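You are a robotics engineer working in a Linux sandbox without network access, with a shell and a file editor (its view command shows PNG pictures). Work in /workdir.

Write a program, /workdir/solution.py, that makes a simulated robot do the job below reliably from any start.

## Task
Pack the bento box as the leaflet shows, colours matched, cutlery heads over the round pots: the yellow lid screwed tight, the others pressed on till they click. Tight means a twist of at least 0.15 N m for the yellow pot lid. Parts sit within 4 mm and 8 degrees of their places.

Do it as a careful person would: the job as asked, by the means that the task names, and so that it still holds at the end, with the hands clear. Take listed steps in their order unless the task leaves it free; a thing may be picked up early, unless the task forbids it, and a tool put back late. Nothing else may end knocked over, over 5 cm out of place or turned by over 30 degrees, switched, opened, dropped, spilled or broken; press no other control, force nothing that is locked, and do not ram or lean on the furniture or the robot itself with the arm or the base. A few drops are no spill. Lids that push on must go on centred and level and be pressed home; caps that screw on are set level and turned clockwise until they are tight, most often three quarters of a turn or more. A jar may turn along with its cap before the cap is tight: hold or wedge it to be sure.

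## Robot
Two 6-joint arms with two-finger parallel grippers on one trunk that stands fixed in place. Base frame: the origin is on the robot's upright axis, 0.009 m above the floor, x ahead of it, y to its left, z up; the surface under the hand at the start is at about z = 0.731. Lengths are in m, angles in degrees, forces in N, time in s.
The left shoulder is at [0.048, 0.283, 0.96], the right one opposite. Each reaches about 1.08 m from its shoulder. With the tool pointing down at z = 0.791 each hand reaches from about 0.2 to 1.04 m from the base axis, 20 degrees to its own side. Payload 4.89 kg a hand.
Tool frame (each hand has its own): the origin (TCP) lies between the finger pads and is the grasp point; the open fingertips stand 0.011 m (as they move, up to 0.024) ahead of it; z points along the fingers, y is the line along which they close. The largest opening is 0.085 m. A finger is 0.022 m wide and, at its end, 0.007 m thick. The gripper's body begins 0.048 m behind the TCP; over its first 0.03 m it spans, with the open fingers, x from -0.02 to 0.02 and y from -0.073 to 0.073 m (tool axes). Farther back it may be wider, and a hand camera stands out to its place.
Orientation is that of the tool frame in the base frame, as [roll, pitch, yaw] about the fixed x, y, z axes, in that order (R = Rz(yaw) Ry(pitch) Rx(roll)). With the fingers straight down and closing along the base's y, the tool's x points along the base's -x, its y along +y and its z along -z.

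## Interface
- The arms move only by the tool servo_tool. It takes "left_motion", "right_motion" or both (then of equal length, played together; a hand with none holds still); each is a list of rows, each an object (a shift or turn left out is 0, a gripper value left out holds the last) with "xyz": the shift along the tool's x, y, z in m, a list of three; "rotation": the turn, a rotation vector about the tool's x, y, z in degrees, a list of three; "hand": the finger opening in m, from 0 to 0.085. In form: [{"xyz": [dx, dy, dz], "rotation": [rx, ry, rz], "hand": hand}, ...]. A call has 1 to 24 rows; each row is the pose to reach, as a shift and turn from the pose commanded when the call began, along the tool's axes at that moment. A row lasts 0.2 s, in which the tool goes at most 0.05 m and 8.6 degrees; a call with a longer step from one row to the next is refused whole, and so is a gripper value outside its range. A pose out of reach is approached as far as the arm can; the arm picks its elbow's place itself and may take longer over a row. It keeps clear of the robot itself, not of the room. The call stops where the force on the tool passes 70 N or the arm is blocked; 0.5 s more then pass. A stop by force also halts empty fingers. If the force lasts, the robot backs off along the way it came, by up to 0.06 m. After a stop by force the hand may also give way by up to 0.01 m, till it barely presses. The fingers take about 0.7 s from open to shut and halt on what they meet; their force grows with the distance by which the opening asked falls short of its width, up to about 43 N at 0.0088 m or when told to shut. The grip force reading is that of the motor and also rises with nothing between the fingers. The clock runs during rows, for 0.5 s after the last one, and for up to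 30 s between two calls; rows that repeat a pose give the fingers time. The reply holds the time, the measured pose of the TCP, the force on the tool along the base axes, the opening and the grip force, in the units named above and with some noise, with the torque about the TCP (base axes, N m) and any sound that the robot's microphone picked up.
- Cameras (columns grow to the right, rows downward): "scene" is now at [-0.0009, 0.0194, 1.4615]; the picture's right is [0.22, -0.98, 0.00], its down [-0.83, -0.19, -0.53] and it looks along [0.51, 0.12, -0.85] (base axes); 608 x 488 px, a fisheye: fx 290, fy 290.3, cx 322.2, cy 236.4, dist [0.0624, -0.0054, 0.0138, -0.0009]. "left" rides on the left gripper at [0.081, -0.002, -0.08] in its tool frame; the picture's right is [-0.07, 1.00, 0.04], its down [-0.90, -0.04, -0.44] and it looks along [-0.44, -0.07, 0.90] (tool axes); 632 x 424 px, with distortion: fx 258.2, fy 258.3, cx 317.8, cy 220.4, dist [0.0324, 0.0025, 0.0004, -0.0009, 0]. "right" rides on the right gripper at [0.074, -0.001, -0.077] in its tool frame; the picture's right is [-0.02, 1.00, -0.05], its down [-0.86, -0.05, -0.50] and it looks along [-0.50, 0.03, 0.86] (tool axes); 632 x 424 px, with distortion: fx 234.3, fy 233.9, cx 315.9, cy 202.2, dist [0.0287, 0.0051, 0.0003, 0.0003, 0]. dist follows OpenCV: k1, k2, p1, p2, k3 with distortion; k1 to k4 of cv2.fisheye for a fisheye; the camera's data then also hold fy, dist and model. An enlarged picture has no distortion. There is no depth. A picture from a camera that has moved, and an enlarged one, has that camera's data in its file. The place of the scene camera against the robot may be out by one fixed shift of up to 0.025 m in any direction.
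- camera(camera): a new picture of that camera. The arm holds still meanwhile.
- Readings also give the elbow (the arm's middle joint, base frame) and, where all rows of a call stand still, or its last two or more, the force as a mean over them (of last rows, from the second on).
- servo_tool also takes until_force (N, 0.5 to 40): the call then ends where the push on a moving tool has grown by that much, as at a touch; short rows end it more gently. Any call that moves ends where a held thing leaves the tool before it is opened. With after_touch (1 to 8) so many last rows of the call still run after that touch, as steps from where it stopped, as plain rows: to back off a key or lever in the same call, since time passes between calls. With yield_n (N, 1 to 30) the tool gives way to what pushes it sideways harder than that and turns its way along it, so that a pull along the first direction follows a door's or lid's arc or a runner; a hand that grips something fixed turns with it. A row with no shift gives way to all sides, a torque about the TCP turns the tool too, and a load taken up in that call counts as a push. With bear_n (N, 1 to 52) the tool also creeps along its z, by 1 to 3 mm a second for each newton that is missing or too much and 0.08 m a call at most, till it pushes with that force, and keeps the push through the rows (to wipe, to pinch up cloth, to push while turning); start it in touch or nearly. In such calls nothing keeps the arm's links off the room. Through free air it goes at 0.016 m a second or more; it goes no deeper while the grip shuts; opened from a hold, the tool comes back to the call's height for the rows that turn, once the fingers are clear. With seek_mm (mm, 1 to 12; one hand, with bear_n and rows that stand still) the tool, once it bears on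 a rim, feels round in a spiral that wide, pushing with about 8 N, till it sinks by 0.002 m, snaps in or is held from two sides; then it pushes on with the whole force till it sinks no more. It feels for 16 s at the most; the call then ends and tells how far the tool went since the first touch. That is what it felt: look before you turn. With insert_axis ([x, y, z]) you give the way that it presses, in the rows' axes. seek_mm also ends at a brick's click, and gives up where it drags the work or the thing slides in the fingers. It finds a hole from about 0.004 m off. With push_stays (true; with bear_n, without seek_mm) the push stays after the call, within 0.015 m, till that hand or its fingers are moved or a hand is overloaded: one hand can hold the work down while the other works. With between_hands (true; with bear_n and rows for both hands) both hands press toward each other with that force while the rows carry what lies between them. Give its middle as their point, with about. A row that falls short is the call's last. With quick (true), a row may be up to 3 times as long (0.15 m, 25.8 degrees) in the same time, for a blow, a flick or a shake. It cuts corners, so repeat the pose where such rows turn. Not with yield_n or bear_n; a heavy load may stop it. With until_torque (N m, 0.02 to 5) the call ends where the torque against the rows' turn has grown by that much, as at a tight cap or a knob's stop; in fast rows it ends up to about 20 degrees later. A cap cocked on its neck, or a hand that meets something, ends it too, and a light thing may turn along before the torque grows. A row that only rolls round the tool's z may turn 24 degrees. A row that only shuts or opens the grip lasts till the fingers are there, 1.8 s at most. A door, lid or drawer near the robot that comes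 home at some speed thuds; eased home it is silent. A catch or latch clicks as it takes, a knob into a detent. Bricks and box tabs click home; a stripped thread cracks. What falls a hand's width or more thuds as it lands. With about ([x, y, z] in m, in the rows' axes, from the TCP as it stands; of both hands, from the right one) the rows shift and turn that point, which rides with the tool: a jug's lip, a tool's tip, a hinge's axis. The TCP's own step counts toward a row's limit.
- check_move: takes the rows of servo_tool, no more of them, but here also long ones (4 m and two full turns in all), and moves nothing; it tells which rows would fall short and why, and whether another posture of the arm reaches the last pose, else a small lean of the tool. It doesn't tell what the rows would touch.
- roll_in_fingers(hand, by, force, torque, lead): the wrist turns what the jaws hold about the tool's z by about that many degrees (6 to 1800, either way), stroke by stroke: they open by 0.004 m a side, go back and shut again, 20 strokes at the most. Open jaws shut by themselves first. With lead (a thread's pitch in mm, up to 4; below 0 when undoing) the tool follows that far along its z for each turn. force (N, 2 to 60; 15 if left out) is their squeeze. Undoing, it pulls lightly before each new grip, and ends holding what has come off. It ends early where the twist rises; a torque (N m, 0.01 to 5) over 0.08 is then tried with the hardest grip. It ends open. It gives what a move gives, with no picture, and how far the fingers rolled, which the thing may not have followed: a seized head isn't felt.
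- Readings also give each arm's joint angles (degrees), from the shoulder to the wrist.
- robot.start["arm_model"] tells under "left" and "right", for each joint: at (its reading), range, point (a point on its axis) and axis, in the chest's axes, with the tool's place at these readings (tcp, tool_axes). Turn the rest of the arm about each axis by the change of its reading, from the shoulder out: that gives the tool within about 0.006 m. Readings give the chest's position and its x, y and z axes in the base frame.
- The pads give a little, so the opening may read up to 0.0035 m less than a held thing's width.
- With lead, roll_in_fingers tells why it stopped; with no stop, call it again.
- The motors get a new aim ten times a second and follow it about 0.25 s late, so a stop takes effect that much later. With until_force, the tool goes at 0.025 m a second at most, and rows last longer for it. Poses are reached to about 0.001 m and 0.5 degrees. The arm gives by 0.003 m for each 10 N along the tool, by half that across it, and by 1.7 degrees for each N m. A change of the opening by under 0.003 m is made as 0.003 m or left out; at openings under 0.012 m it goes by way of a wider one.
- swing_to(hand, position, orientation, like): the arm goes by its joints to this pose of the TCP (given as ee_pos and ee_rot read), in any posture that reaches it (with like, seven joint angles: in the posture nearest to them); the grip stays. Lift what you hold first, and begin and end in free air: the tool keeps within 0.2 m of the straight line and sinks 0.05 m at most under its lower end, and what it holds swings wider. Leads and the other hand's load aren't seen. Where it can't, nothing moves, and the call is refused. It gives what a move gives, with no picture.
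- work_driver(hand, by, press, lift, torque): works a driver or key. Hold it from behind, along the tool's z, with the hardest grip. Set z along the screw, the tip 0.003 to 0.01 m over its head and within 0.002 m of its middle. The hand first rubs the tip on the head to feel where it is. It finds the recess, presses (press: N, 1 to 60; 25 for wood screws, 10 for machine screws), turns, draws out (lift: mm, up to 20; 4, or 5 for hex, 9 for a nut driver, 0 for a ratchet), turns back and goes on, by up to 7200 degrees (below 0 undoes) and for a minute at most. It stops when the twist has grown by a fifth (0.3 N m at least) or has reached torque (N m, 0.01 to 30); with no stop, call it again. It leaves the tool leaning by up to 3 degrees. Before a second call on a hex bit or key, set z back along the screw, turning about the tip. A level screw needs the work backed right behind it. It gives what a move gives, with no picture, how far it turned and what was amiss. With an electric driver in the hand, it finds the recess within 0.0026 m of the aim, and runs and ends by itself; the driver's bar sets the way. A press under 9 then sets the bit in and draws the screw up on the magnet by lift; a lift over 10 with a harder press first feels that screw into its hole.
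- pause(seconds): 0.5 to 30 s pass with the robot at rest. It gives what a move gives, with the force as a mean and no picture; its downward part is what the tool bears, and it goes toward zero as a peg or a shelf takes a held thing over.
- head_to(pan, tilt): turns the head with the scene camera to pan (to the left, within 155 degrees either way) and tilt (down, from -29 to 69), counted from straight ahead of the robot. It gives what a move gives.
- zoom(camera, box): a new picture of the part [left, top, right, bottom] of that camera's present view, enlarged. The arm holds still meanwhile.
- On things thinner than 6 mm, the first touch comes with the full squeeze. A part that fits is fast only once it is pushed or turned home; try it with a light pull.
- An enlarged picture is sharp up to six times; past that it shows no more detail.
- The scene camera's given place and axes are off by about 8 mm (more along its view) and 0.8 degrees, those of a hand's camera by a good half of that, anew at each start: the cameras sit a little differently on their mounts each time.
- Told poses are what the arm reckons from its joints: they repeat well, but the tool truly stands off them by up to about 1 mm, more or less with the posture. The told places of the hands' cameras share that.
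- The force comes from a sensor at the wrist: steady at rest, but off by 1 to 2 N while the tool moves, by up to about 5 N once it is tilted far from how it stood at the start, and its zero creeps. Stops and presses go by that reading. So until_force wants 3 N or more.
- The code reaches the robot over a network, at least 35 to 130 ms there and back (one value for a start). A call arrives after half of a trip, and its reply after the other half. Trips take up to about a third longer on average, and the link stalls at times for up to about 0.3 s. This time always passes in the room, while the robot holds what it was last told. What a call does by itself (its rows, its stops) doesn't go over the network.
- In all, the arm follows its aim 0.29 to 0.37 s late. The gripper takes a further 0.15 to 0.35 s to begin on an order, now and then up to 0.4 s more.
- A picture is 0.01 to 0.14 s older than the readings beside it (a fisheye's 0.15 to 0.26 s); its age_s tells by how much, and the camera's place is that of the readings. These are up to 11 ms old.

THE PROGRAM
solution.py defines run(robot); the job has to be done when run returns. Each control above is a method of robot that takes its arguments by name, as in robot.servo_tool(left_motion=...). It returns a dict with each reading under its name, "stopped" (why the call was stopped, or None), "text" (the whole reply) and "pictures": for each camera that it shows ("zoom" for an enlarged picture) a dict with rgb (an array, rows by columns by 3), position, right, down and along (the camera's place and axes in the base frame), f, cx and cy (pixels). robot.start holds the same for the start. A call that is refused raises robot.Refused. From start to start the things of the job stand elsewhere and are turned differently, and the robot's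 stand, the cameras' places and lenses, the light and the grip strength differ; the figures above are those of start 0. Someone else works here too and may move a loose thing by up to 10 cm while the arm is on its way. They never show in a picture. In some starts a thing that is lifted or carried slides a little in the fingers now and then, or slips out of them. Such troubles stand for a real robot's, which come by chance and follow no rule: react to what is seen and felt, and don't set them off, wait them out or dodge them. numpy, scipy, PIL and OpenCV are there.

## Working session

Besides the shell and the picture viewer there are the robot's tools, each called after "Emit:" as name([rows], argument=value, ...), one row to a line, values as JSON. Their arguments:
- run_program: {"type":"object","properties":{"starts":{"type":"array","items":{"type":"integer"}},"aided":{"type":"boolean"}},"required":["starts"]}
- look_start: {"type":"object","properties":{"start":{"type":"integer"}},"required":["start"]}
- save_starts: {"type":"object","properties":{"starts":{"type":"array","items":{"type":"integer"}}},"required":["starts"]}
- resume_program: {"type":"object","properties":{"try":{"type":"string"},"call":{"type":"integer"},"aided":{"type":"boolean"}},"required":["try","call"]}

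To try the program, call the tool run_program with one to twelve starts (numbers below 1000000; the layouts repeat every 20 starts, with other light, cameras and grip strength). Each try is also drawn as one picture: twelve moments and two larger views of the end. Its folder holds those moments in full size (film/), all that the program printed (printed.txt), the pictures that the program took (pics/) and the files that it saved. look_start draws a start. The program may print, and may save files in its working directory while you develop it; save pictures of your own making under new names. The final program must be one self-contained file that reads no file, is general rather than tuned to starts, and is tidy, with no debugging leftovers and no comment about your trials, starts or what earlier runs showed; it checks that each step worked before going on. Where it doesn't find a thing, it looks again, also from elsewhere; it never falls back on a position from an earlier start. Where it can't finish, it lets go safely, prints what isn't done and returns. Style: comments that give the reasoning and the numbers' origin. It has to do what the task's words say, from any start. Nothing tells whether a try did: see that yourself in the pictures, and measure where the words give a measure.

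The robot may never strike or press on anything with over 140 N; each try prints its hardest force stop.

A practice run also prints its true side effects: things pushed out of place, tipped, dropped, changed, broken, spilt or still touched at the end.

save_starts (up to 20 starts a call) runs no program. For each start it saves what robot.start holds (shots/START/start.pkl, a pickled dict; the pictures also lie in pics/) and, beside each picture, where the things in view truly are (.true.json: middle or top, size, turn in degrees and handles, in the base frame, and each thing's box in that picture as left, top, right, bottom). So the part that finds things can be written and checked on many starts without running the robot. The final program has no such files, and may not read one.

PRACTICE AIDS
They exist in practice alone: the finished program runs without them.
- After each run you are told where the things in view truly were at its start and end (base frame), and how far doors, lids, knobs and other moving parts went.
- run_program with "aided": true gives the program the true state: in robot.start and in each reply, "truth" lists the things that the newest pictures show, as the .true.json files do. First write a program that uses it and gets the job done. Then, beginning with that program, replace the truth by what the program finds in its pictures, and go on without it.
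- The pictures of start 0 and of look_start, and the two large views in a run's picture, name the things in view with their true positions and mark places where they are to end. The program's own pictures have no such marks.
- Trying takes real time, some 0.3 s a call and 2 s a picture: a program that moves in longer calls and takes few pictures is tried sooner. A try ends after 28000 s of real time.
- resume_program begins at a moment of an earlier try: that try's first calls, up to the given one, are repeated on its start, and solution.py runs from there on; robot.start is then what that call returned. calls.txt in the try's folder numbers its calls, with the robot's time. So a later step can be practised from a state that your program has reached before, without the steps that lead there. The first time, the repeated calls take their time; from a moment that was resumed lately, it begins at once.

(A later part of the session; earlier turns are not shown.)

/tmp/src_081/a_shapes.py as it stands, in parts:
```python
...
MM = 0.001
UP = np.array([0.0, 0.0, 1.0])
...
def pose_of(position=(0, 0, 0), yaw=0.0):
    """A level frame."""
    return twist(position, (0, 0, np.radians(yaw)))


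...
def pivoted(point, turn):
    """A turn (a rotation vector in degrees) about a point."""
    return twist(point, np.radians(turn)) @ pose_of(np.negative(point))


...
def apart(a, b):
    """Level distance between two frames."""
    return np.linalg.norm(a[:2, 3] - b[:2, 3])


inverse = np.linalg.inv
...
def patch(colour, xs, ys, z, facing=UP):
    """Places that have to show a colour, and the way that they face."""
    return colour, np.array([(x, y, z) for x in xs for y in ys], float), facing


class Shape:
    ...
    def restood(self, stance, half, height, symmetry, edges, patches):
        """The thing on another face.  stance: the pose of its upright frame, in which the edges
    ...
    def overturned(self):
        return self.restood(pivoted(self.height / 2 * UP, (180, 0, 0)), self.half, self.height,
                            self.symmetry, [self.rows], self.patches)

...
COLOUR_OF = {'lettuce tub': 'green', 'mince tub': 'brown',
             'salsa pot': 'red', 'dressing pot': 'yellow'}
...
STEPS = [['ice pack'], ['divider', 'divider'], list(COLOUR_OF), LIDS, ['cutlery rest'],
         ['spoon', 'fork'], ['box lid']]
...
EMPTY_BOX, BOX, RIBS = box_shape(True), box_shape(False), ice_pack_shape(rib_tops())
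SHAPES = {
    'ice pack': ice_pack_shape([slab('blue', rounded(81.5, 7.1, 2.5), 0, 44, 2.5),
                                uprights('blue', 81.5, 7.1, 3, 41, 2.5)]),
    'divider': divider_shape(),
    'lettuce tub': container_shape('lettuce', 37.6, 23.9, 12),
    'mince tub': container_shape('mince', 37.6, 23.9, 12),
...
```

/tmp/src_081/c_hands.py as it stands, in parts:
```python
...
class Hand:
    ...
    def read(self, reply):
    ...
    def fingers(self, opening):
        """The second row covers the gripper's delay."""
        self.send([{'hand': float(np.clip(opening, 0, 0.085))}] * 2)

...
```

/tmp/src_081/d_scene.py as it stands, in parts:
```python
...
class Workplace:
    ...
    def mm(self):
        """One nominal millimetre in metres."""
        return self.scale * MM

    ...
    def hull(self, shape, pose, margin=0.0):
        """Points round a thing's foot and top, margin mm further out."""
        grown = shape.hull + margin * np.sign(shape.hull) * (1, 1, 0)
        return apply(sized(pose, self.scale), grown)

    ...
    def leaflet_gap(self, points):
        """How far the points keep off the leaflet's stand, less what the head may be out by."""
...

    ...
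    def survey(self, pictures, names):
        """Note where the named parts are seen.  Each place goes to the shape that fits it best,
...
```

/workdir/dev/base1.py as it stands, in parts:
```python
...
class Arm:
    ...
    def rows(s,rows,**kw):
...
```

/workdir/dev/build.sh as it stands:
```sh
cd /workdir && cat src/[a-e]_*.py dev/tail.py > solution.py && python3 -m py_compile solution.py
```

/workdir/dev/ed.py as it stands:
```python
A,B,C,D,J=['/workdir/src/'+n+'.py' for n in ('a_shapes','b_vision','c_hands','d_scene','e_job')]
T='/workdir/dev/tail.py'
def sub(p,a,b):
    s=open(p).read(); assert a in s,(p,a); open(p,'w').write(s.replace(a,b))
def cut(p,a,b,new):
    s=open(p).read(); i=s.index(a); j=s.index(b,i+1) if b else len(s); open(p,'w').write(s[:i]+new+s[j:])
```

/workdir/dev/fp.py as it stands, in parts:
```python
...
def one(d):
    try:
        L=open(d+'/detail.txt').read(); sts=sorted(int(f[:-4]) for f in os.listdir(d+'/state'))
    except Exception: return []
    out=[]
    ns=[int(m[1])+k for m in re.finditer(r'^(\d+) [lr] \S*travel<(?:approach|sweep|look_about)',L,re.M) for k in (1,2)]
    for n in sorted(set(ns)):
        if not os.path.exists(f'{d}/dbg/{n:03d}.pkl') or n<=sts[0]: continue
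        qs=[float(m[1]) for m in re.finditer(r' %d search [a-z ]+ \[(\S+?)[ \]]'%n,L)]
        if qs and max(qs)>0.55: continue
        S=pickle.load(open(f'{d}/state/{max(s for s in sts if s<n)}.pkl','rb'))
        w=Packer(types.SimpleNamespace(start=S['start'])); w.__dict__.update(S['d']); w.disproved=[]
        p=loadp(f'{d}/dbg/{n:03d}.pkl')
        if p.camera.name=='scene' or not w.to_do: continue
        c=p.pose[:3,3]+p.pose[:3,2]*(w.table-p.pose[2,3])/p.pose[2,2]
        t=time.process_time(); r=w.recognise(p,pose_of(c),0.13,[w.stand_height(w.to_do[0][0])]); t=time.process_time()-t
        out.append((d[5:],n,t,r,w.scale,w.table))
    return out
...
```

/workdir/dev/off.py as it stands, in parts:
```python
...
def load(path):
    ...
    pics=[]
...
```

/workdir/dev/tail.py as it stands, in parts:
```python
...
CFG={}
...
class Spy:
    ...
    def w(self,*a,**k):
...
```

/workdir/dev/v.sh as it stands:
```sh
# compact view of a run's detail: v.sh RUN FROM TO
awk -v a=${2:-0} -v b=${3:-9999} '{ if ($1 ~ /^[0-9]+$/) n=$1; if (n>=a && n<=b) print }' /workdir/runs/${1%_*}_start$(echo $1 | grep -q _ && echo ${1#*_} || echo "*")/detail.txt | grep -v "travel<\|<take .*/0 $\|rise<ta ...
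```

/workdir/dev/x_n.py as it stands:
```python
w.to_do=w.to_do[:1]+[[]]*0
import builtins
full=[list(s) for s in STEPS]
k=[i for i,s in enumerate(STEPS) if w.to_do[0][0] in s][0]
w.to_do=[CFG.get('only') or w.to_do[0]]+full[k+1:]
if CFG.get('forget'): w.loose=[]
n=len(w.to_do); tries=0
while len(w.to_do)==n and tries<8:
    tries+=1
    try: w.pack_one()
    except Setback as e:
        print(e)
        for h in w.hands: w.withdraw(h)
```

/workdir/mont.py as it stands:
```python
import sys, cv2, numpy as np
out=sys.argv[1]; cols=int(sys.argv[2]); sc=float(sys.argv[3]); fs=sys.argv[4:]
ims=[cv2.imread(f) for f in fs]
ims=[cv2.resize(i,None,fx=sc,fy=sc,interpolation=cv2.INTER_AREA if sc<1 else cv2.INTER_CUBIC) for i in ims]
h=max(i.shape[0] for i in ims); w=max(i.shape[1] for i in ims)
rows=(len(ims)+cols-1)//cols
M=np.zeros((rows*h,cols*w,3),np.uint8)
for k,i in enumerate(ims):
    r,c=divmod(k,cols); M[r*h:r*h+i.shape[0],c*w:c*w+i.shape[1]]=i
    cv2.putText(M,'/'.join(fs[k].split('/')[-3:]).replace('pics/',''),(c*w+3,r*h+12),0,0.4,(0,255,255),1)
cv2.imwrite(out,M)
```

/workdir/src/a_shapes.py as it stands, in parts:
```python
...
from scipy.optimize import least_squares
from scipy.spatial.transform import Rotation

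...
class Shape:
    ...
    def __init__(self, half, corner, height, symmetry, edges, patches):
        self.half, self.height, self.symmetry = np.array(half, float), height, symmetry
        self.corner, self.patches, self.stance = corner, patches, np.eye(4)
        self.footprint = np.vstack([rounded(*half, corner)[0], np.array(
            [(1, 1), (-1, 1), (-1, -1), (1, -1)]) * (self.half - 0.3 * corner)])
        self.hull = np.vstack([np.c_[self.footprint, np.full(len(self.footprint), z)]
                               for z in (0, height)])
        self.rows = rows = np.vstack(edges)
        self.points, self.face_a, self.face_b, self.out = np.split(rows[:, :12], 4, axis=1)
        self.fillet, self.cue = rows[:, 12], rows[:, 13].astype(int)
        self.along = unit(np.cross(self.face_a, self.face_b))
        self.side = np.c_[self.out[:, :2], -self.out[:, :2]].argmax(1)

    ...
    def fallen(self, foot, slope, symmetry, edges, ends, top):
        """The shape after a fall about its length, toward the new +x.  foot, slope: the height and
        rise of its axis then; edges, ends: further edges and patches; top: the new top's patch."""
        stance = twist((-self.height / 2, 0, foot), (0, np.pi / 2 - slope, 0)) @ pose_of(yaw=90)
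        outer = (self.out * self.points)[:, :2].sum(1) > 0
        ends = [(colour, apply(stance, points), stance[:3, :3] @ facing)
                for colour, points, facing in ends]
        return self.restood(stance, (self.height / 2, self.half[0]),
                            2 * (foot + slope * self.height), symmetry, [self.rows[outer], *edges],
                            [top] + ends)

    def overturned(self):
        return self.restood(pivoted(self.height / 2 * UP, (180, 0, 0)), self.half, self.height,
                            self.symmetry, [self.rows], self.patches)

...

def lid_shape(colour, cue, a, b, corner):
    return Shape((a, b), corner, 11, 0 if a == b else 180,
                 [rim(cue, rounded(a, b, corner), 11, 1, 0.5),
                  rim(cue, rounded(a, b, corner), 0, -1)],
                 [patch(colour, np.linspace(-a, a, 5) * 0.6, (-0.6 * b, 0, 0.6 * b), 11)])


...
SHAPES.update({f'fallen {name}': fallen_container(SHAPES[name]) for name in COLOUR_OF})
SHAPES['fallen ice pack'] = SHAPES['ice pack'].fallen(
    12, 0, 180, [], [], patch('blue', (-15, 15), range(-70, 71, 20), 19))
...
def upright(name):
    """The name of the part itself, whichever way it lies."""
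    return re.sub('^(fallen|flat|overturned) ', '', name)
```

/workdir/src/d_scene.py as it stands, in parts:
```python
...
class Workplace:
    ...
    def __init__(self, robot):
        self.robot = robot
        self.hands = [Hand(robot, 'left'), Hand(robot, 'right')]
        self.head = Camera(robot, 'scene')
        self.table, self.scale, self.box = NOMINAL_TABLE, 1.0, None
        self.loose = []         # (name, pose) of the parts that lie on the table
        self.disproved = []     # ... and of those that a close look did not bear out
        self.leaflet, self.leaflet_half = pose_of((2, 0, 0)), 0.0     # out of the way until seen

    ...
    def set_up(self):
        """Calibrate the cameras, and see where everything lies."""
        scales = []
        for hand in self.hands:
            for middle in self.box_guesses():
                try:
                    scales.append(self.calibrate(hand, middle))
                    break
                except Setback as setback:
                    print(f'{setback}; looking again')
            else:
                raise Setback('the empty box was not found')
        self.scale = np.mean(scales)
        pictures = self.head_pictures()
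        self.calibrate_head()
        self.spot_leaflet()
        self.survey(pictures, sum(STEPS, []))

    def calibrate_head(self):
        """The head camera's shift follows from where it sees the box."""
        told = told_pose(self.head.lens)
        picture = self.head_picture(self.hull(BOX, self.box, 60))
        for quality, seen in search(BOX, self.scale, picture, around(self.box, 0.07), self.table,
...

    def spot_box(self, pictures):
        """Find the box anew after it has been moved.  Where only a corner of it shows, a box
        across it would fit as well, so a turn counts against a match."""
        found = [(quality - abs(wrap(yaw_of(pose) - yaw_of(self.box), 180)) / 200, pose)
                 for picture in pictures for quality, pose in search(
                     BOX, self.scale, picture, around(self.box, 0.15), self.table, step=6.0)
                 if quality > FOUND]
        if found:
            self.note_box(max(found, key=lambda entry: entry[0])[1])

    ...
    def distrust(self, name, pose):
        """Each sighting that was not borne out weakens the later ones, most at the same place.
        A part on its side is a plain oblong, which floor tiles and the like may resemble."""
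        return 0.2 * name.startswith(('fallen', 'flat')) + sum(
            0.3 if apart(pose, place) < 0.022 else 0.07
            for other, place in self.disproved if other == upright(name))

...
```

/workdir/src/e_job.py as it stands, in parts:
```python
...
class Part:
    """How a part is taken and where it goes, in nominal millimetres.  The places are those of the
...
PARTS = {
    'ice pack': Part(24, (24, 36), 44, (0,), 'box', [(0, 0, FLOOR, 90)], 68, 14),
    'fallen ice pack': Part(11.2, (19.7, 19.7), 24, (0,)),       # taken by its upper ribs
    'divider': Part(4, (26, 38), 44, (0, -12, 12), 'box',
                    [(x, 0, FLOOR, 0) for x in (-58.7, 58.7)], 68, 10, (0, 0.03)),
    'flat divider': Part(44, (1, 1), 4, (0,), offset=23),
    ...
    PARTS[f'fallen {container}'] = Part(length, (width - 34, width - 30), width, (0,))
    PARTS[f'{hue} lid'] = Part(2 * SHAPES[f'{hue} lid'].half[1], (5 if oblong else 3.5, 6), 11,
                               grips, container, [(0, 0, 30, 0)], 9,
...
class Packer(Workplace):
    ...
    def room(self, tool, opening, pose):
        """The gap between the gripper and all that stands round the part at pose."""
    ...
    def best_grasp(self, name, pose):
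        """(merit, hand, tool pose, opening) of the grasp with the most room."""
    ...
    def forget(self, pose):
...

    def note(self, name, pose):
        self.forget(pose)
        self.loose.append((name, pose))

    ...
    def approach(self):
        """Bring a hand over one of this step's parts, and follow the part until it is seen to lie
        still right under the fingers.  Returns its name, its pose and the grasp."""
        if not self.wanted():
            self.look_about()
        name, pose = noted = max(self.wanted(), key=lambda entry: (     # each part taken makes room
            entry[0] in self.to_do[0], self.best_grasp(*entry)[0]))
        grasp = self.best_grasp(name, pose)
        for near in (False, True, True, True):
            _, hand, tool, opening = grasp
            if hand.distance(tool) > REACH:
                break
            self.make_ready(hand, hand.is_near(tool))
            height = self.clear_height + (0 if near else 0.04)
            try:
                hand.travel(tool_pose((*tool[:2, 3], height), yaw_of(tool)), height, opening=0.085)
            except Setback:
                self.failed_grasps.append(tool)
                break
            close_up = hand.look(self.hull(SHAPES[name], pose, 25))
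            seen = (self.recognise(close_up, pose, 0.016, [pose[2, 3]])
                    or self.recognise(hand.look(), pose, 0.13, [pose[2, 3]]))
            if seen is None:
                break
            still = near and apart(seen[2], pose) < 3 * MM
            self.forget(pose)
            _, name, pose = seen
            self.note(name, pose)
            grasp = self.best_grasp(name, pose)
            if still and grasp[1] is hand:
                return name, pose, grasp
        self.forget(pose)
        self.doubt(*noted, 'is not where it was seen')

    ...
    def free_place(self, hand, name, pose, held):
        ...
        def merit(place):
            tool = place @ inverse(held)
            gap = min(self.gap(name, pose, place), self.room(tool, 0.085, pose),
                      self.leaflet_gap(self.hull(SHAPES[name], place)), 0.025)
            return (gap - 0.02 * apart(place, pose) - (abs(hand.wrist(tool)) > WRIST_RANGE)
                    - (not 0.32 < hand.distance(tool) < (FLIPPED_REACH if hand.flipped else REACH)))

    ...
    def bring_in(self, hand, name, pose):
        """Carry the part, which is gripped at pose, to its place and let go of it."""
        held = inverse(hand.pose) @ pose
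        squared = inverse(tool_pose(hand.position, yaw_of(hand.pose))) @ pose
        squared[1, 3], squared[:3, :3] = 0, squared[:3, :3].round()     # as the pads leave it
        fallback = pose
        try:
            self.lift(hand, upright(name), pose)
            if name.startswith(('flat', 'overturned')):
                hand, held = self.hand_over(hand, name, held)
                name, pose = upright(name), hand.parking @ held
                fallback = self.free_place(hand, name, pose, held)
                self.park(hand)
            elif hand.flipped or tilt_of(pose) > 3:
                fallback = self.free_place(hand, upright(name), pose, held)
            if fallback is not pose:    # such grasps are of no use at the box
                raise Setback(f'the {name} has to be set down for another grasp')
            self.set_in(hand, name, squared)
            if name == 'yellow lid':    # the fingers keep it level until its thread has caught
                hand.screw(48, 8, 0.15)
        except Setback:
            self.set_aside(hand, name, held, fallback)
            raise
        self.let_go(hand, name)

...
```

View /tmp/m.png

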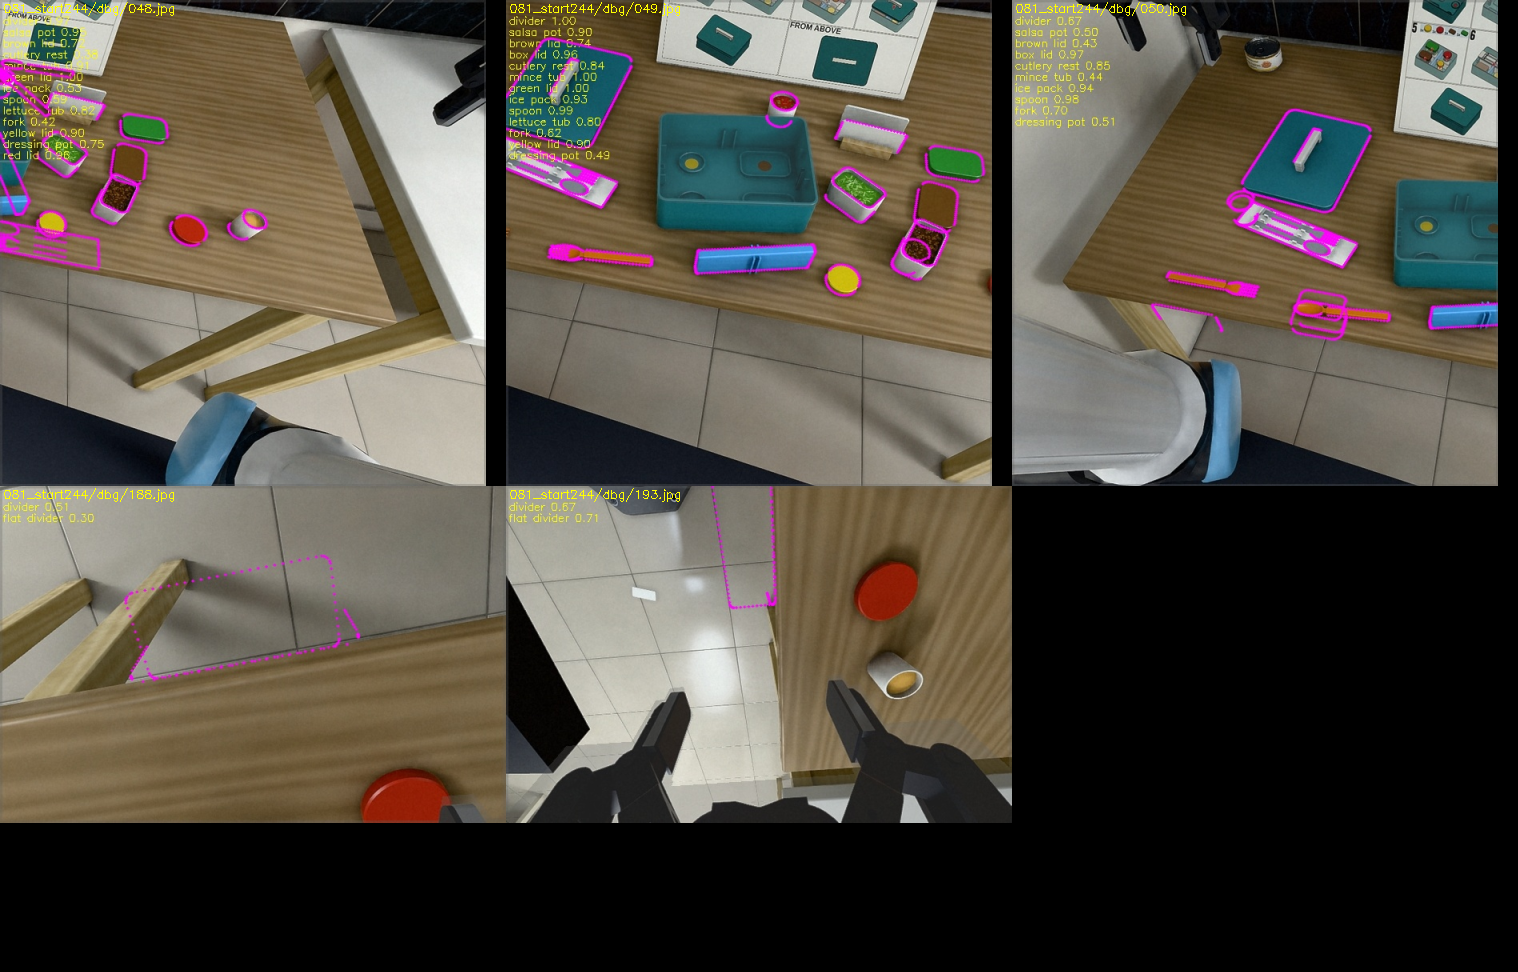

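```bash
cd /workdir && grep -E '^(==== state|!!!!|== (approach|free))' runs/081_start254/detail.txt | cut -c1-110 | sed -n 13,26p; grep -E 'search (fallen )?dressing' runs/081_start254/detail.txt | cut -c1-110 | sed -n 1,30p; echo; grep -E '^(==== state|!!!!|== (approach|free)|scale)' runs/081_start258/detail.txt | cut -c1-600 | sed -n 1,20p
```

```text
!!!! 202 the fallen dressing pot slipped in the fingers; trying again
!!!! 212 the dressing pot is not where it was seen; trying again
== approach lettuce tub [643.7 -168.4 730.8] 59.5 merit 8.4 room 32.4
==== state 242 left [['mince tub', 'dressing pot']] cpu 76
== approach mince tub [382.2 -204.6 730.8] 76.9 merit 8.2 room 72.7
==== state 270 left [['dressing pot']] cpu 77
!!!! 278 the fallen dressing pot is not where it was seen; trying again
!!!! 320 the fallen dressing pot is not where it was seen; trying again
!!!! 365 the fallen dressing pot is not where it was seen; trying again
!!!! 410 the fallen dressing pot is not where it was seen; trying again
!!!! 452 the fallen dressing pot is not where it was seen; trying again
!!!! 493 the fallen dressing pot is not where it was seen; trying again
!!!! 531 no dressing pot is to be seen; trying again
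!!!! 574 the fallen dressing pot is not where it was seen; trying again
    144 search dressing pot [0.98 0.98 0.98 0.00] [753.5 -341.8 730.4] -0.0
    146 search dressing pot [0.96 0.96 0.96 0.10 0.09 0.09] [753.5 -341.7 730.3] -0.0
    187 search fallen dressing pot [0.75 0.72 0.72 0.61 0.23] [664.1 -305.7 730.8] 106.9
    189 search fallen dressing pot [0.76 0.76 0.74 0.30 0.00 0.00] [663.9 -307.4 731.0] 106.5
    205 search fallen dressing pot [0.55 0.53 0.51 0.32 0.28 0.00] [706.5 -258.8 747.1] 32.6
    209 search fallen dressing pot [0.46 0.46 0.40 0.37 0.27 0.27] [773.8 -180.6 747.3] 73.1
    211 search fallen dressing pot [0.35 0.28 0.26 0.26 0.00 0.00] [778.6 -177.8 747.3] -14.0
    212 search dressing pot [0.43 0.34 0.25 0.23 0.22 0.17] [711.1 -182.1 747.2] -0.0
    212 search fallen dressing pot [0.35 0.34 0.33 0.24 0.22 0.14] [715.1 -248.5 747.2] 175.9
    277 search fallen dressing pot [0.30 0.30 0.26 0.22 0.13 0.00] [708.0 -253.0 730.8] 66.9
    278 search dressing pot [0.33 0.27 0.24 0.20 0.20 0.17] [711.1 -136.6 730.8] -0.0
    278 search fallen dressing pot [0.47 0.46 0.46 0.46 0.38 0.00] [706.4 -253.1 730.8] 165.4
    285 search dressing pot [0.45 0.42 0.40 0.36 0.36 0.20] [676.0 101.0 734.6] -0.0
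    285 search dressing pot [0.44 0.43 0.42 0.38 0.30 0.19] [628.7 96.2 763.1] -0.0
    285 search dressing pot [0.47 0.44 0.43 0.39 0.37 0.35] [539.0 104.2 770.8] -0.0
    285 search dressing pot [0.47 0.46 0.44 0.41 0.36 0.35] [537.9 102.0 776.5] -0.0
    285 search dressing pot [0.47 0.40 0.39 0.39 0.27 0.25] [549.6 98.1 784.2] -0.0
    288 search dressing pot [0.48 0.47 0.44 0.37 0.33 0.31] [523.0 -84.9 730.7] -0.0
    288 search fallen dressing pot [0.40 0.40 0.39 0.33 0.24 0.00] [302.4 -175.8 730.8] -94.0
    290 search fallen dressing pot [0.38 0.36 0.36 0.17 0.11 0.11] [762.1 -72.2 730.8] -93.3
    292 search dressing pot [0.33 0.31 0.17 0.17 0.16 0.10] [646.4 -126.3 730.8] -0.0
    292 search fallen dressing pot [0.44 0.42 0.42 0.38 0.35 0.00] [894.3 -108.8 730.8] 75.6
    294 search dressing pot [0.47 0.46 0.46 0.40 0.27 0.25] [531.7 -353.7 730.7] -0.0
    294 search fallen dressing pot [0.65 0.56 0.53 0.52 0.29 0.00] [305.4 -129.1 730.8] 90.1
    296 search fallen dressing pot [0.58 0.51 0.46 0.45 0.00 0.00] [716.7 -253.4 730.7] 95.3
    298 search dressing pot [0.36 0.34 0.34 0.29 0.23 0.15] [841.9 -262.0 730.8] -0.0
    298 search fallen dressing pot [0.42 0.41 0.36 0.34 0.32 0.00] [713.9 -254.7 730.8] -6.9
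    300 search dressing pot [0.48 0.46 0.35 0.34 0.27 0.22] [541.5 -672.0 730.8] -0.0
    300 search fallen dressing pot [0.59 0.59 0.59 0.52 0.50 0.35] [314.7 -655.8 730.8] -3.6
    302 search dressing pot [0.40 0.37 0.30 0.29 0.27 0.12] [705.9 -676.1 730.7] -0.0

==== state 52 left [['ice pack']] cpu 70
scale 0.9682 table 0.7405 green lid [699 -116] 30; brown lid [409 -263] 25; spoon [342 183] 99; red lid [702 -351] 0; ice pack [297 86] 85; mince tub [544 -162] 119; salsa pot [508 -340] 0; yellow lid [339 -124] 0; cutlery rest [419 111] 97; box lid [578 387] 61; lettuce tub [481 -73] 163; dressing pot [498 -262] 0; fork [322 416] 100; divider [423 -145] 89; divider [367 -161] 88
== approach ice pack [298.5 87.8 740.5] 84.8 merit 8.2 room 46.5
==== state 81 left [['divider', 'divider']] cpu 71
!!!! 90 the divider is not where it was seen; trying again
== approach divider [425.3 -146.1 745.8] 88.9 merit 8.1 room 40.2
==== state 123 left [['divider']] cpu 72
!!!! 135 the divider is not where it was seen; trying again
!!!! 150 the divider is not where it was seen; trying again
!!!! 191 the divider is not where it was seen; trying again
!!!! 240 the divider is not where it was seen; trying again
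!!!! 293 the divider is not where it was seen; trying again
!!!! 343 the divider is not where it was seen; trying again
== approach divider [367.9 -160.0 742.2] 88.7 merit 8.1 room 24.1
== free [320.0 -220.0 740.5] 88
!!!! 406 the divider has to be set down for another grasp; trying again
== approach divider [320.4 -216.8 740.5] 88.9 merit 8.1 room 21.5
==== state 439 left [['lettuce tub', 'mince tub', 'salsa pot', 'dressing pot']] cpu 693
== approach dressing pot [495.0 -260.6 740.5] -0.0 merit 8.6 room 18.8
==== state 467 left [['lettuce tub', 'mince tub', 'salsa pot']] cpu 694
```

```bash
cd /workdir && W=200 sh dev/v.sh 081_254 150 203 | grep -v -E 'fit held|search|askew' | cut -c1-190;  python3 mont.py /tmp/m.png 3 0.8 runs/081_start254/dbg/{189,205,277}.jpg runs/081_start258/dbg/{129,131,133}.jpg; W=200 sh dev/v.sh 081_258 123 150 | grep -E 'search div|!!!!' | cut -c1-120
```

```text
 151 fit take dressing pot 0.96 d [-0.4 0.0 0.0] [0.0 0.0 0.0] at [753.3 -341.6 730.8] -0.0
153 r fingers<grips<take 2 p [753.7 -342.1 780.7] [179.9 0.0 179.9] F [-0.1 0.5 0.4] T [-0.11 -0.01 0.00] w 35.7/18 
154 r move<rise<lift 5 p [753.1 -341.9 800.5] [179.9 0.0 179.9] F [0.2 0.4 -0.1] T [-0.07 0.04 -0.02] w 35.7/18 
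155 r move<lift<bring_in 12 p [681.0 -321.9 865.8] [179.9 0.1 179.9] F [-0.2 0.5 0.2] T [-0.06 -0.01 -0.01] w 29.9/0 stopped in row 11 (right hand): the held thing left the tool; the command
156 r fingers<grips<set_aside<bring_in 2 p [681.1 -321.9 865.6] [179.9 0.0 179.9] F [0.1 -0.2 0.2] T [0.03 0.02 0.00] w 29.9/0 
157 r fingers<let_go<set_aside<bring_in 2 p [681.2 -321.9 865.6] [179.9 0.0 179.9] F [0.1 -0.1 0.4] T [0.02 0.02 -0.01] w 39.1/0 
!!!! 157 the dressing pot slipped in the fingers; trying again
== approach salsa pot [605.9 -263.9 730.8] -0.0 merit 8.6 room 18.4
 166 fit take salsa pot 0.92 d [-0.1 -0.1 0.0] [0.0 0.0 0.0] at [605.7 -264.0 730.8] -0.0
 163 fit take salsa pot 0.94 d [0.2 -0.1 -0.5] [0.0 0.0 0.0] at [605.9 -264.0 730.3] -0.0
 163 fit take salsa pot 0.94 d [4.6 0.2 -8.3] [0.0 0.0 0.0] at [605.9 -264.0 730.3] -0.0
 163 fit take salsa pot 0.94 d [-4.2 -0.3 7.3] [0.0 0.0 0.0] at [605.9 -264.0 730.3] -0.0
168 r fingers<grips<take 2 p [605.9 -263.6 780.9] [-179.8 0.0 179.7] F [-0.9 0.5 4.1] T [-0.05 0.01 0.03] w 42.9/17 
169 r move<rise<lift 5 p [605.9 -263.4 800.3] [-179.8 0.0 179.7] F [-0.3 0.7 -0.4] T [-0.07 -0.05 -0.02] w 42.9/17 
170 r move<lift<bring_in 7 p [605.5 -263.4 865.1] [-179.8 0.0 179.7] F [0.2 0.0 -0.5] T [0.00 0.03 -0.03] w 42.9/17 
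 172 fit find_box box 1.00 d [0.5 -0.1 0.1] [0.0 0.0 -0.1] at [587.7 3.5 730.9] -7.9
== held salsa pot seen [0.0 -0.3 0.6] tilt 0.1
174 r move<set_in<bring_in 5 p [647.8 36.2 865.4] [180.0 0.1 -97.8] F [-0.2 0.5 -0.1] T [-0.10 -0.03 0.00] w 42.9/21 
175 r feel<lower 18 p [649.2 36.2 793.7] [180.0 0.1 -97.8] F [-0.4 -0.1 -0.2] T [0.02 -0.04 0.01] w 42.9/21 
176 r feel<set_down<lower 10 p [649.5 36.5 784.7] [180.0 0.1 -97.8] F [0.0 0.4 1.3] T [-0.07 -0.04 0.01] w 42.9/21 stopped in row 10 
== lower salsa pot True off [-0.1 -0.8 0.0] [-0.0 -0.1 -0.1]
 177 fit <genexpr> box 1.00 d [-0.4 0.1 -0.0] [0.0 0.0 0.2] at [587.3 3.6 730.8] -7.7
178 r fingers<let_go<bring_in 2 p [649.5 36.5 784.6] [180.0 0.1 -97.8] F [0.0 0.6 1.0] T [-0.08 -0.02 0.01] w 46.1/0 
179 r move<withdraw<let_go 5 p [649.4 36.7 799.6] [180.0 0.1 -97.8] F [0.1 0.8 -0.1] T [-0.12 0.03 -0.02] w 46.1/0 
180 r move<rise<withdraw 4 p [649.0 36.5 842.8] [180.0 0.1 -97.8] F [-0.1 0.3 -0.1] T [-0.05 0.00 -0.02] w 46.1/0 
 183 fit find_box box 0.99 d [-0.2 0.1 0.2] [0.0 0.0 -0.0] at [587.5 3.6 731.0] -8.0
184 r move<inspect 5 p [658.5 106.0 872.7] [180.0 0.1 -97.7] F [-0.5 0.1 0.3] T [-0.05 -0.07 0.01] w 84.7/0 
 185 fit inspect salsa pot 1.00 d [-0.0 -0.2 0.0] [0.0 0.0 0.0] at [649.0 36.3 734.6] 82.0
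==== state 185 left [['lettuce tub', 'mince tub', 'dressing pot']] cpu 58
== approach fallen dressing pot [663.9 -307.4 730.8] 106.5 merit 7.3 room 8.6
 194 fit take fallen dressing pot 0.65 d [-0.6 0.2 0.0] [0.0 0.0 -0.9] at [663.9 -308.0 730.8] 105.6
 191 fit take fallen dressing pot 0.67 d [1.0 0.5 1.0] [0.0 0.0 0.5] at [663.2 -307.1 731.7] 106.1
 191 fit take fallen dressing pot 0.67 d [-6.6 0.1 -3.8] [0.0 0.0 0.5] at [663.2 -307.1 731.8] 106.1
 191 fit take fallen dressing pot 0.58 d [5.9 0.1 4.0] [0.0 0.0 0.7] at [664.6 -309.6 729.9] 106.3
196 r fingers<grips<take 2 p [660.8 -295.3 763.6] [-179.9 30.1 106.4] F [0.9 0.2 2.3] T [0.14 0.06 -0.09] w 35.7/36 
197 r move<rise<lift 5 p [659.8 -295.2 783.1] [-179.9 30.1 106.4] F [0.2 -0.4 0.8] T [0.16 -0.02 -0.05] w 35.7/36 
198 r move<lift<bring_in 7 p [660.2 -295.5 849.3] [-179.9 30.1 106.4] F [1.3 0.1 1.2] T [0.09 0.10 -0.13] w 24.1/0 stopped in row 7 (right hand): the held thing left the tool; the commanded 
199 r fingers<grips<set_aside<bring_in 2 p [660.2 -295.5 849.2] [-179.9 30.1 106.4] F [1.2 0.1 1.1] T [0.08 0.08 -0.12] w 24.1/0 
200 r fingers<let_go<set_aside<bring_in 2 p [660.2 -295.5 849.2] [-179.9 30.1 106.4] F [1.2 -0.1 1.2] T [0.11 0.08 -0.12] w 38.9/0 
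201 r move<withdraw<let_go 5 p [658.0 -288.2 862.1] [-179.9 30.1 106.5] F [0.8 -0.2 1.4] T [0.14 0.05 -0.08] w 38.9/0 
202 r move<rise<withdraw 2 p [658.0 -288.0 872.6] [-179.9 30.1 106.5] F [0.7 0.3 1.7] T [0.10 0.03 -0.08] w 38.9/0 
!!!! 202 the fallen dressing pot slipped in the fingers; trying again
 129 search divider [0.84 0.67 0.62 0.49 0.34 0.24] [369.2 -161.2 745.6] 88.3
 131 search divider [0.79 0.79 0.68 0.67 0.47 0.30] [369.4 -156.1 745.8] 88.3
 133 search divider [0.84 0.81 0.81 0.67 0.47 0.40] [369.4 -161.6 745.7] 88.4
 135 search divider [0.79 0.79 0.67 0.56 0.47 0.23] [369.3 -156.3 745.8] 88.4
!!!! 135 the divider is not where it was seen; trying again
 145 search divider [0.58 0.25 0.24 0.24 0.21 0.21] [282.9 -325.5 745.8] 103.8
 147 search divider [0.58 0.58 0.28 0.26 0.25 0.22] [278.3 -318.6 745.9] 106.0
 149 search divider [0.50 0.46 0.34 0.33 0.30 0.29] [272.5 -313.7 745.8] 107.1
 150 search divider [0.53 0.53 0.53 0.50 0.39 0.35] [230.4 -372.7 745.5] 17.9
!!!! 150 the divider is not where it was seen; trying again
```

View /tmp/m.png

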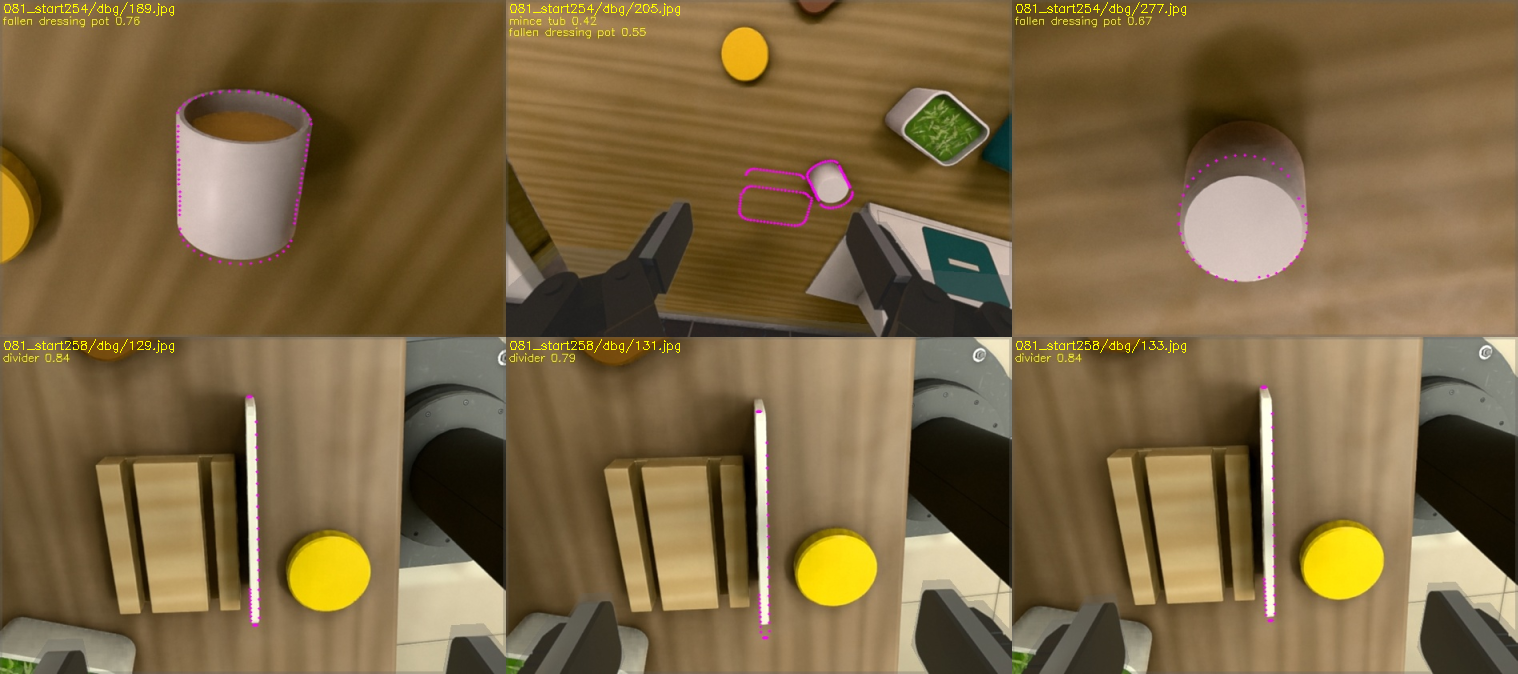

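```bash
cd /workdir && python3 - <<'E'
exec(open('/workdir/dev/ed.py').read())
# table's extent
sub(A,"from scipy.spatial.transform import Rotation","from scipy.spatial import ConvexHull\nfrom scipy.spatial.transform import Rotation")
sub(D,"""        self.leaflet, self.leaflet_half = pose_of((2, 0, 0)), 0.0 ""","""        self.spread = None      # the hull of the parts as they first lay
        self.leaflet, self.leaflet_half = pose_of((2, 0, 0)), 0.0 """)
sub(D,"""        self.survey(pictures, sum(STEPS, []))
""","""        self.survey(pictures, sum(STEPS, []))
        # Dividers do not count here, as the table's own edge may pass for one.
        things = [(SHAPES[name], pose) for name, pose in self.loose if name != 'divider']
        self.spread = ConvexHull(np.vstack([self.hull(*thing)[:, :2]
                                            for thing in (*things, (BOX, self.box))]))
""")
sub(D,"""    def spot_box(self, pictures):""","""    def edge_gap(self, points):
        \"\"\"How far the points keep off the table's edge, which the parts at first do by 25 mm.\"\"\"
        sides = self.spread.equations
        return 0.025 - (points[:, :2] @ sides[:, :2].T + sides[:, 2]).max()

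    def spot_box(self, pictures):""")
sub(J,"""            tool = place @ inverse(held)
            gap = min(self.gap(name, pose, place), self.room(tool, 0.085, pose),
                      self.leaflet_gap(self.hull(SHAPES[name], place)), 0.025)
""","""            tool, hull = place @ inverse(held), self.hull(SHAPES[name], place)
            gap = min(self.gap(name, pose, place), self.room(tool, 0.085, pose),
                      self.leaflet_gap(hull), self.edge_gap(hull), 0.025)
""")
# still
sub(J,"""        grasp = self.best_grasp(name, pose)
        for near in (False, True, True, True):
""","""        grasp, sightings = self.best_grasp(name, pose), []
        while len(sightings) < 4:
""")
sub(J,"(0 if near else 0.04)","(0 if sightings else 0.04)")
sub(J,"""            still = near and apart(seen[2], pose) < 3 * MM
            self.forget(pose)
""","""            self.forget(pose)
""")
sub(J,"""            if still and grasp[1] is hand:
                return name, pose, grasp
""","""            if grasp[1] is hand and any(apart(pose, earlier) < 3 * MM for earlier in sightings):
                return name, pose, grasp
            sightings.append(pose)
""")
sub(J,"""and follow the part until it is seen to lie
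        still right under the fingers.  Returns""","""and follow the part until it has been seen
        twice in the same place.  Returns""")
# upended containers
sub(A,'''def lid_shape(''','''def upended_container(shape):
    """The inner edge of its rim is now hidden, and its white bottom takes the food's place."""
    a, b = shape.half
    return shape.overturned([patch('white', np.linspace(-a, a, 5) * 0.7, (-b / 2, 0, b / 2), 38)],
                            shape.outer)


def lid_shape(''')
sub(A,"""        self.side = np.c_[""","""        self.outer = (self.out * self.points)[:, :2].sum(1) > 0
        self.side = np.c_[""")
sub(A,"""        outer = (self.out * self.points)[:, :2].sum(1) > 0
        ends = [""","""        ends = [""")
sub(A,"""                            2 * (foot + slope * self.height), symmetry, [self.rows[outer], *edges],
                            [top] + ends)""","""                            2 * (foot + slope * self.height), symmetry,
                            [self.rows[self.outer], *edges], [top] + ends)""")
sub(A,"""    def overturned(self):
        return self.restood(pivoted(self.height / 2 * UP, (180, 0, 0)), self.half, self.height,
                            self.symmetry, [self.rows], self.patches)""","""    def overturned(self, patches=None, shown=slice(None)):
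        return self.restood(pivoted(self.height / 2 * UP, (180, 0, 0)), self.half, self.height,
                            self.symmetry, [self.rows[shown]], patches or self.patches)""")
sub(A,"""SHAPES['fallen ice pack'] =""","""SHAPES.update({f'upended {name}': upended_container(SHAPES[name]) for name in COLOUR_OF})
SHAPES['fallen ice pack'] =""")
sub(A,"'^(fallen|flat|overturned) '","'^(fallen|flat|overturned|upended) '")
sub(D,"""        A part on its side is a plain oblong, which floor tiles and the like may resemble.\"\"\"
        return 0.2 * name.startswith(('fallen', 'flat')) + sum(""","""        A toppled part is a plain patch, which floor tiles and the like may resemble.\"\"\"
        return 0.2 * name.startswith(('fallen', 'flat', 'upended')) + sum(""")
sub(J,"""    PARTS[f'{hue} lid'] = Part(""","""    PARTS[f'upended {container}'] = Part(width - 2, (26, 26), 38, (0,))
    PARTS[f'{hue} lid'] = Part(""")
sub(J,"name.startswith(('flat', 'overturned'))","name.startswith(('flat', 'overturned', 'upended'))")
sub(T,"""            w.__dict__.update(S['d'])
""","""            w.__dict__.update(S['d'])
            if w.spread is None:
                S0=pickle.load(open(min(__import__('glob').glob(os.path.dirname(CFG['state'])+'/*.pkl'),key=lambda f:int(os.path.basename(f)[:-4])),'rb'))['d']
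                w.spread=ConvexHull(np.vstack([w.hull(SHAPES[n],p)[:,:2] for n,p in S0['loose'] if n!='divider']+[w.hull(BOX,S0['box'])[:,:2]]))
""")
E
awk 'length>100' src/*.py; sh dev/build.sh; echo '{"state":"/workdir/runs/081_start254/state/270.pkl","exec":"/workdir/dev/x_n.py"}' > dev/cfg.json
```

```text
(no output)
```

Emit:
resume_program(try="081_start254", call=270)

```text
start 254: the program ran to its end; ended at 668 s after 68 calls; force stops 0; side effects: none; picture: runs/082_start254/film.png
truly, at the start (base frame, m): bento box middle [0.587, 0.004, 0.766], turned -8.0 degrees; ice pack middle [0.397, -0.012, 0.752], turned -176.0 degrees; divider middle [0.529, 0.179, 0.757], turned -169.0 degrees; divider middle [0.507, 0.226, 0.752], turned -169.0 degrees; lettuce tub middle [0.644, -0.168, 0.75], turned 60.0 degrees; mince tub middle [0.382, -0.204, 0.75], turned -103.0 degrees; salsa pot middle [0.606, -0.264, 0.75], turned -141.0 degrees; dressing pot middle [0.754, -0.341, 0.75], turned 151.0 degrees; travel fork middle [0.369, 0.324, 0.736], turned 91.0 degrees; travel spoon middle [0.402, 0.131, 0.736], turned 40.0 degrees; cutlery rest middle [0.446, 0.334, 0.738], turned -95.0 degrees; green tub lid middle [0.427, -0.483, 0.737], turned 113.0 degrees; brown tub lid middle [0.516, -0.302, 0.737], turned 40.0 degrees; red pot lid middle [0.367, -0.345, 0.737], turned 16.0 degrees; yellow pot lid middle [0.589, -0.352, 0.737], turned 15.0 degrees; bento lid middle [0.638, 0.416, 0.749], turned -78.0 degrees
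truly, at the end (base frame, m): bento box middle [0.587, 0.003, 0.766], turned -8.0 degrees; ice pack middle [0.587, 0.004, 0.756], turned -8.0 degrees; divider middle [0.532, 0.011, 0.756], turned 172.0 degrees; divider middle [0.643, -0.004, 0.756], turned 171.0 degrees; lettuce tub middle [0.537, 0.052, 0.753], turned -8.0 degrees; mince tub middle [0.525, -0.029, 0.753], turned 172.0 degrees; salsa pot middle [0.649, 0.036, 0.753], turned -58.0 degrees; dressing pot middle [0.636, -0.044, 0.753], turned -5.0 degrees; travel fork middle [0.369, 0.324, 0.736], turned 91.0 degrees; travel spoon middle [0.402, 0.131, 0.736], turned 40.0 degrees; cutlery rest middle [0.446, 0.334, 0.738], turned -95.0 degrees; green tub lid middle [0.427, -0.483, 0.737], turned 113.0 degrees; brown tub lid middle [0.516, -0.302, 0.737], turned 40.0 degrees; red pot lid middle [0.367, -0.345, 0.737], turned 16.0 degrees; yellow pot lid middle [0.589, -0.352, 0.737], turned 15.0 degrees; bento lid middle [0.638, 0.416, 0.749], turned -78.0 degrees
the dressing pot has to be set down for another grasp
left: [['green lid', 'brown lid', 'red lid', 'yellow lid'], ['cutlery rest'], ['spoon', 'fork'], ['box lid']] calls 338 cpu 31
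```

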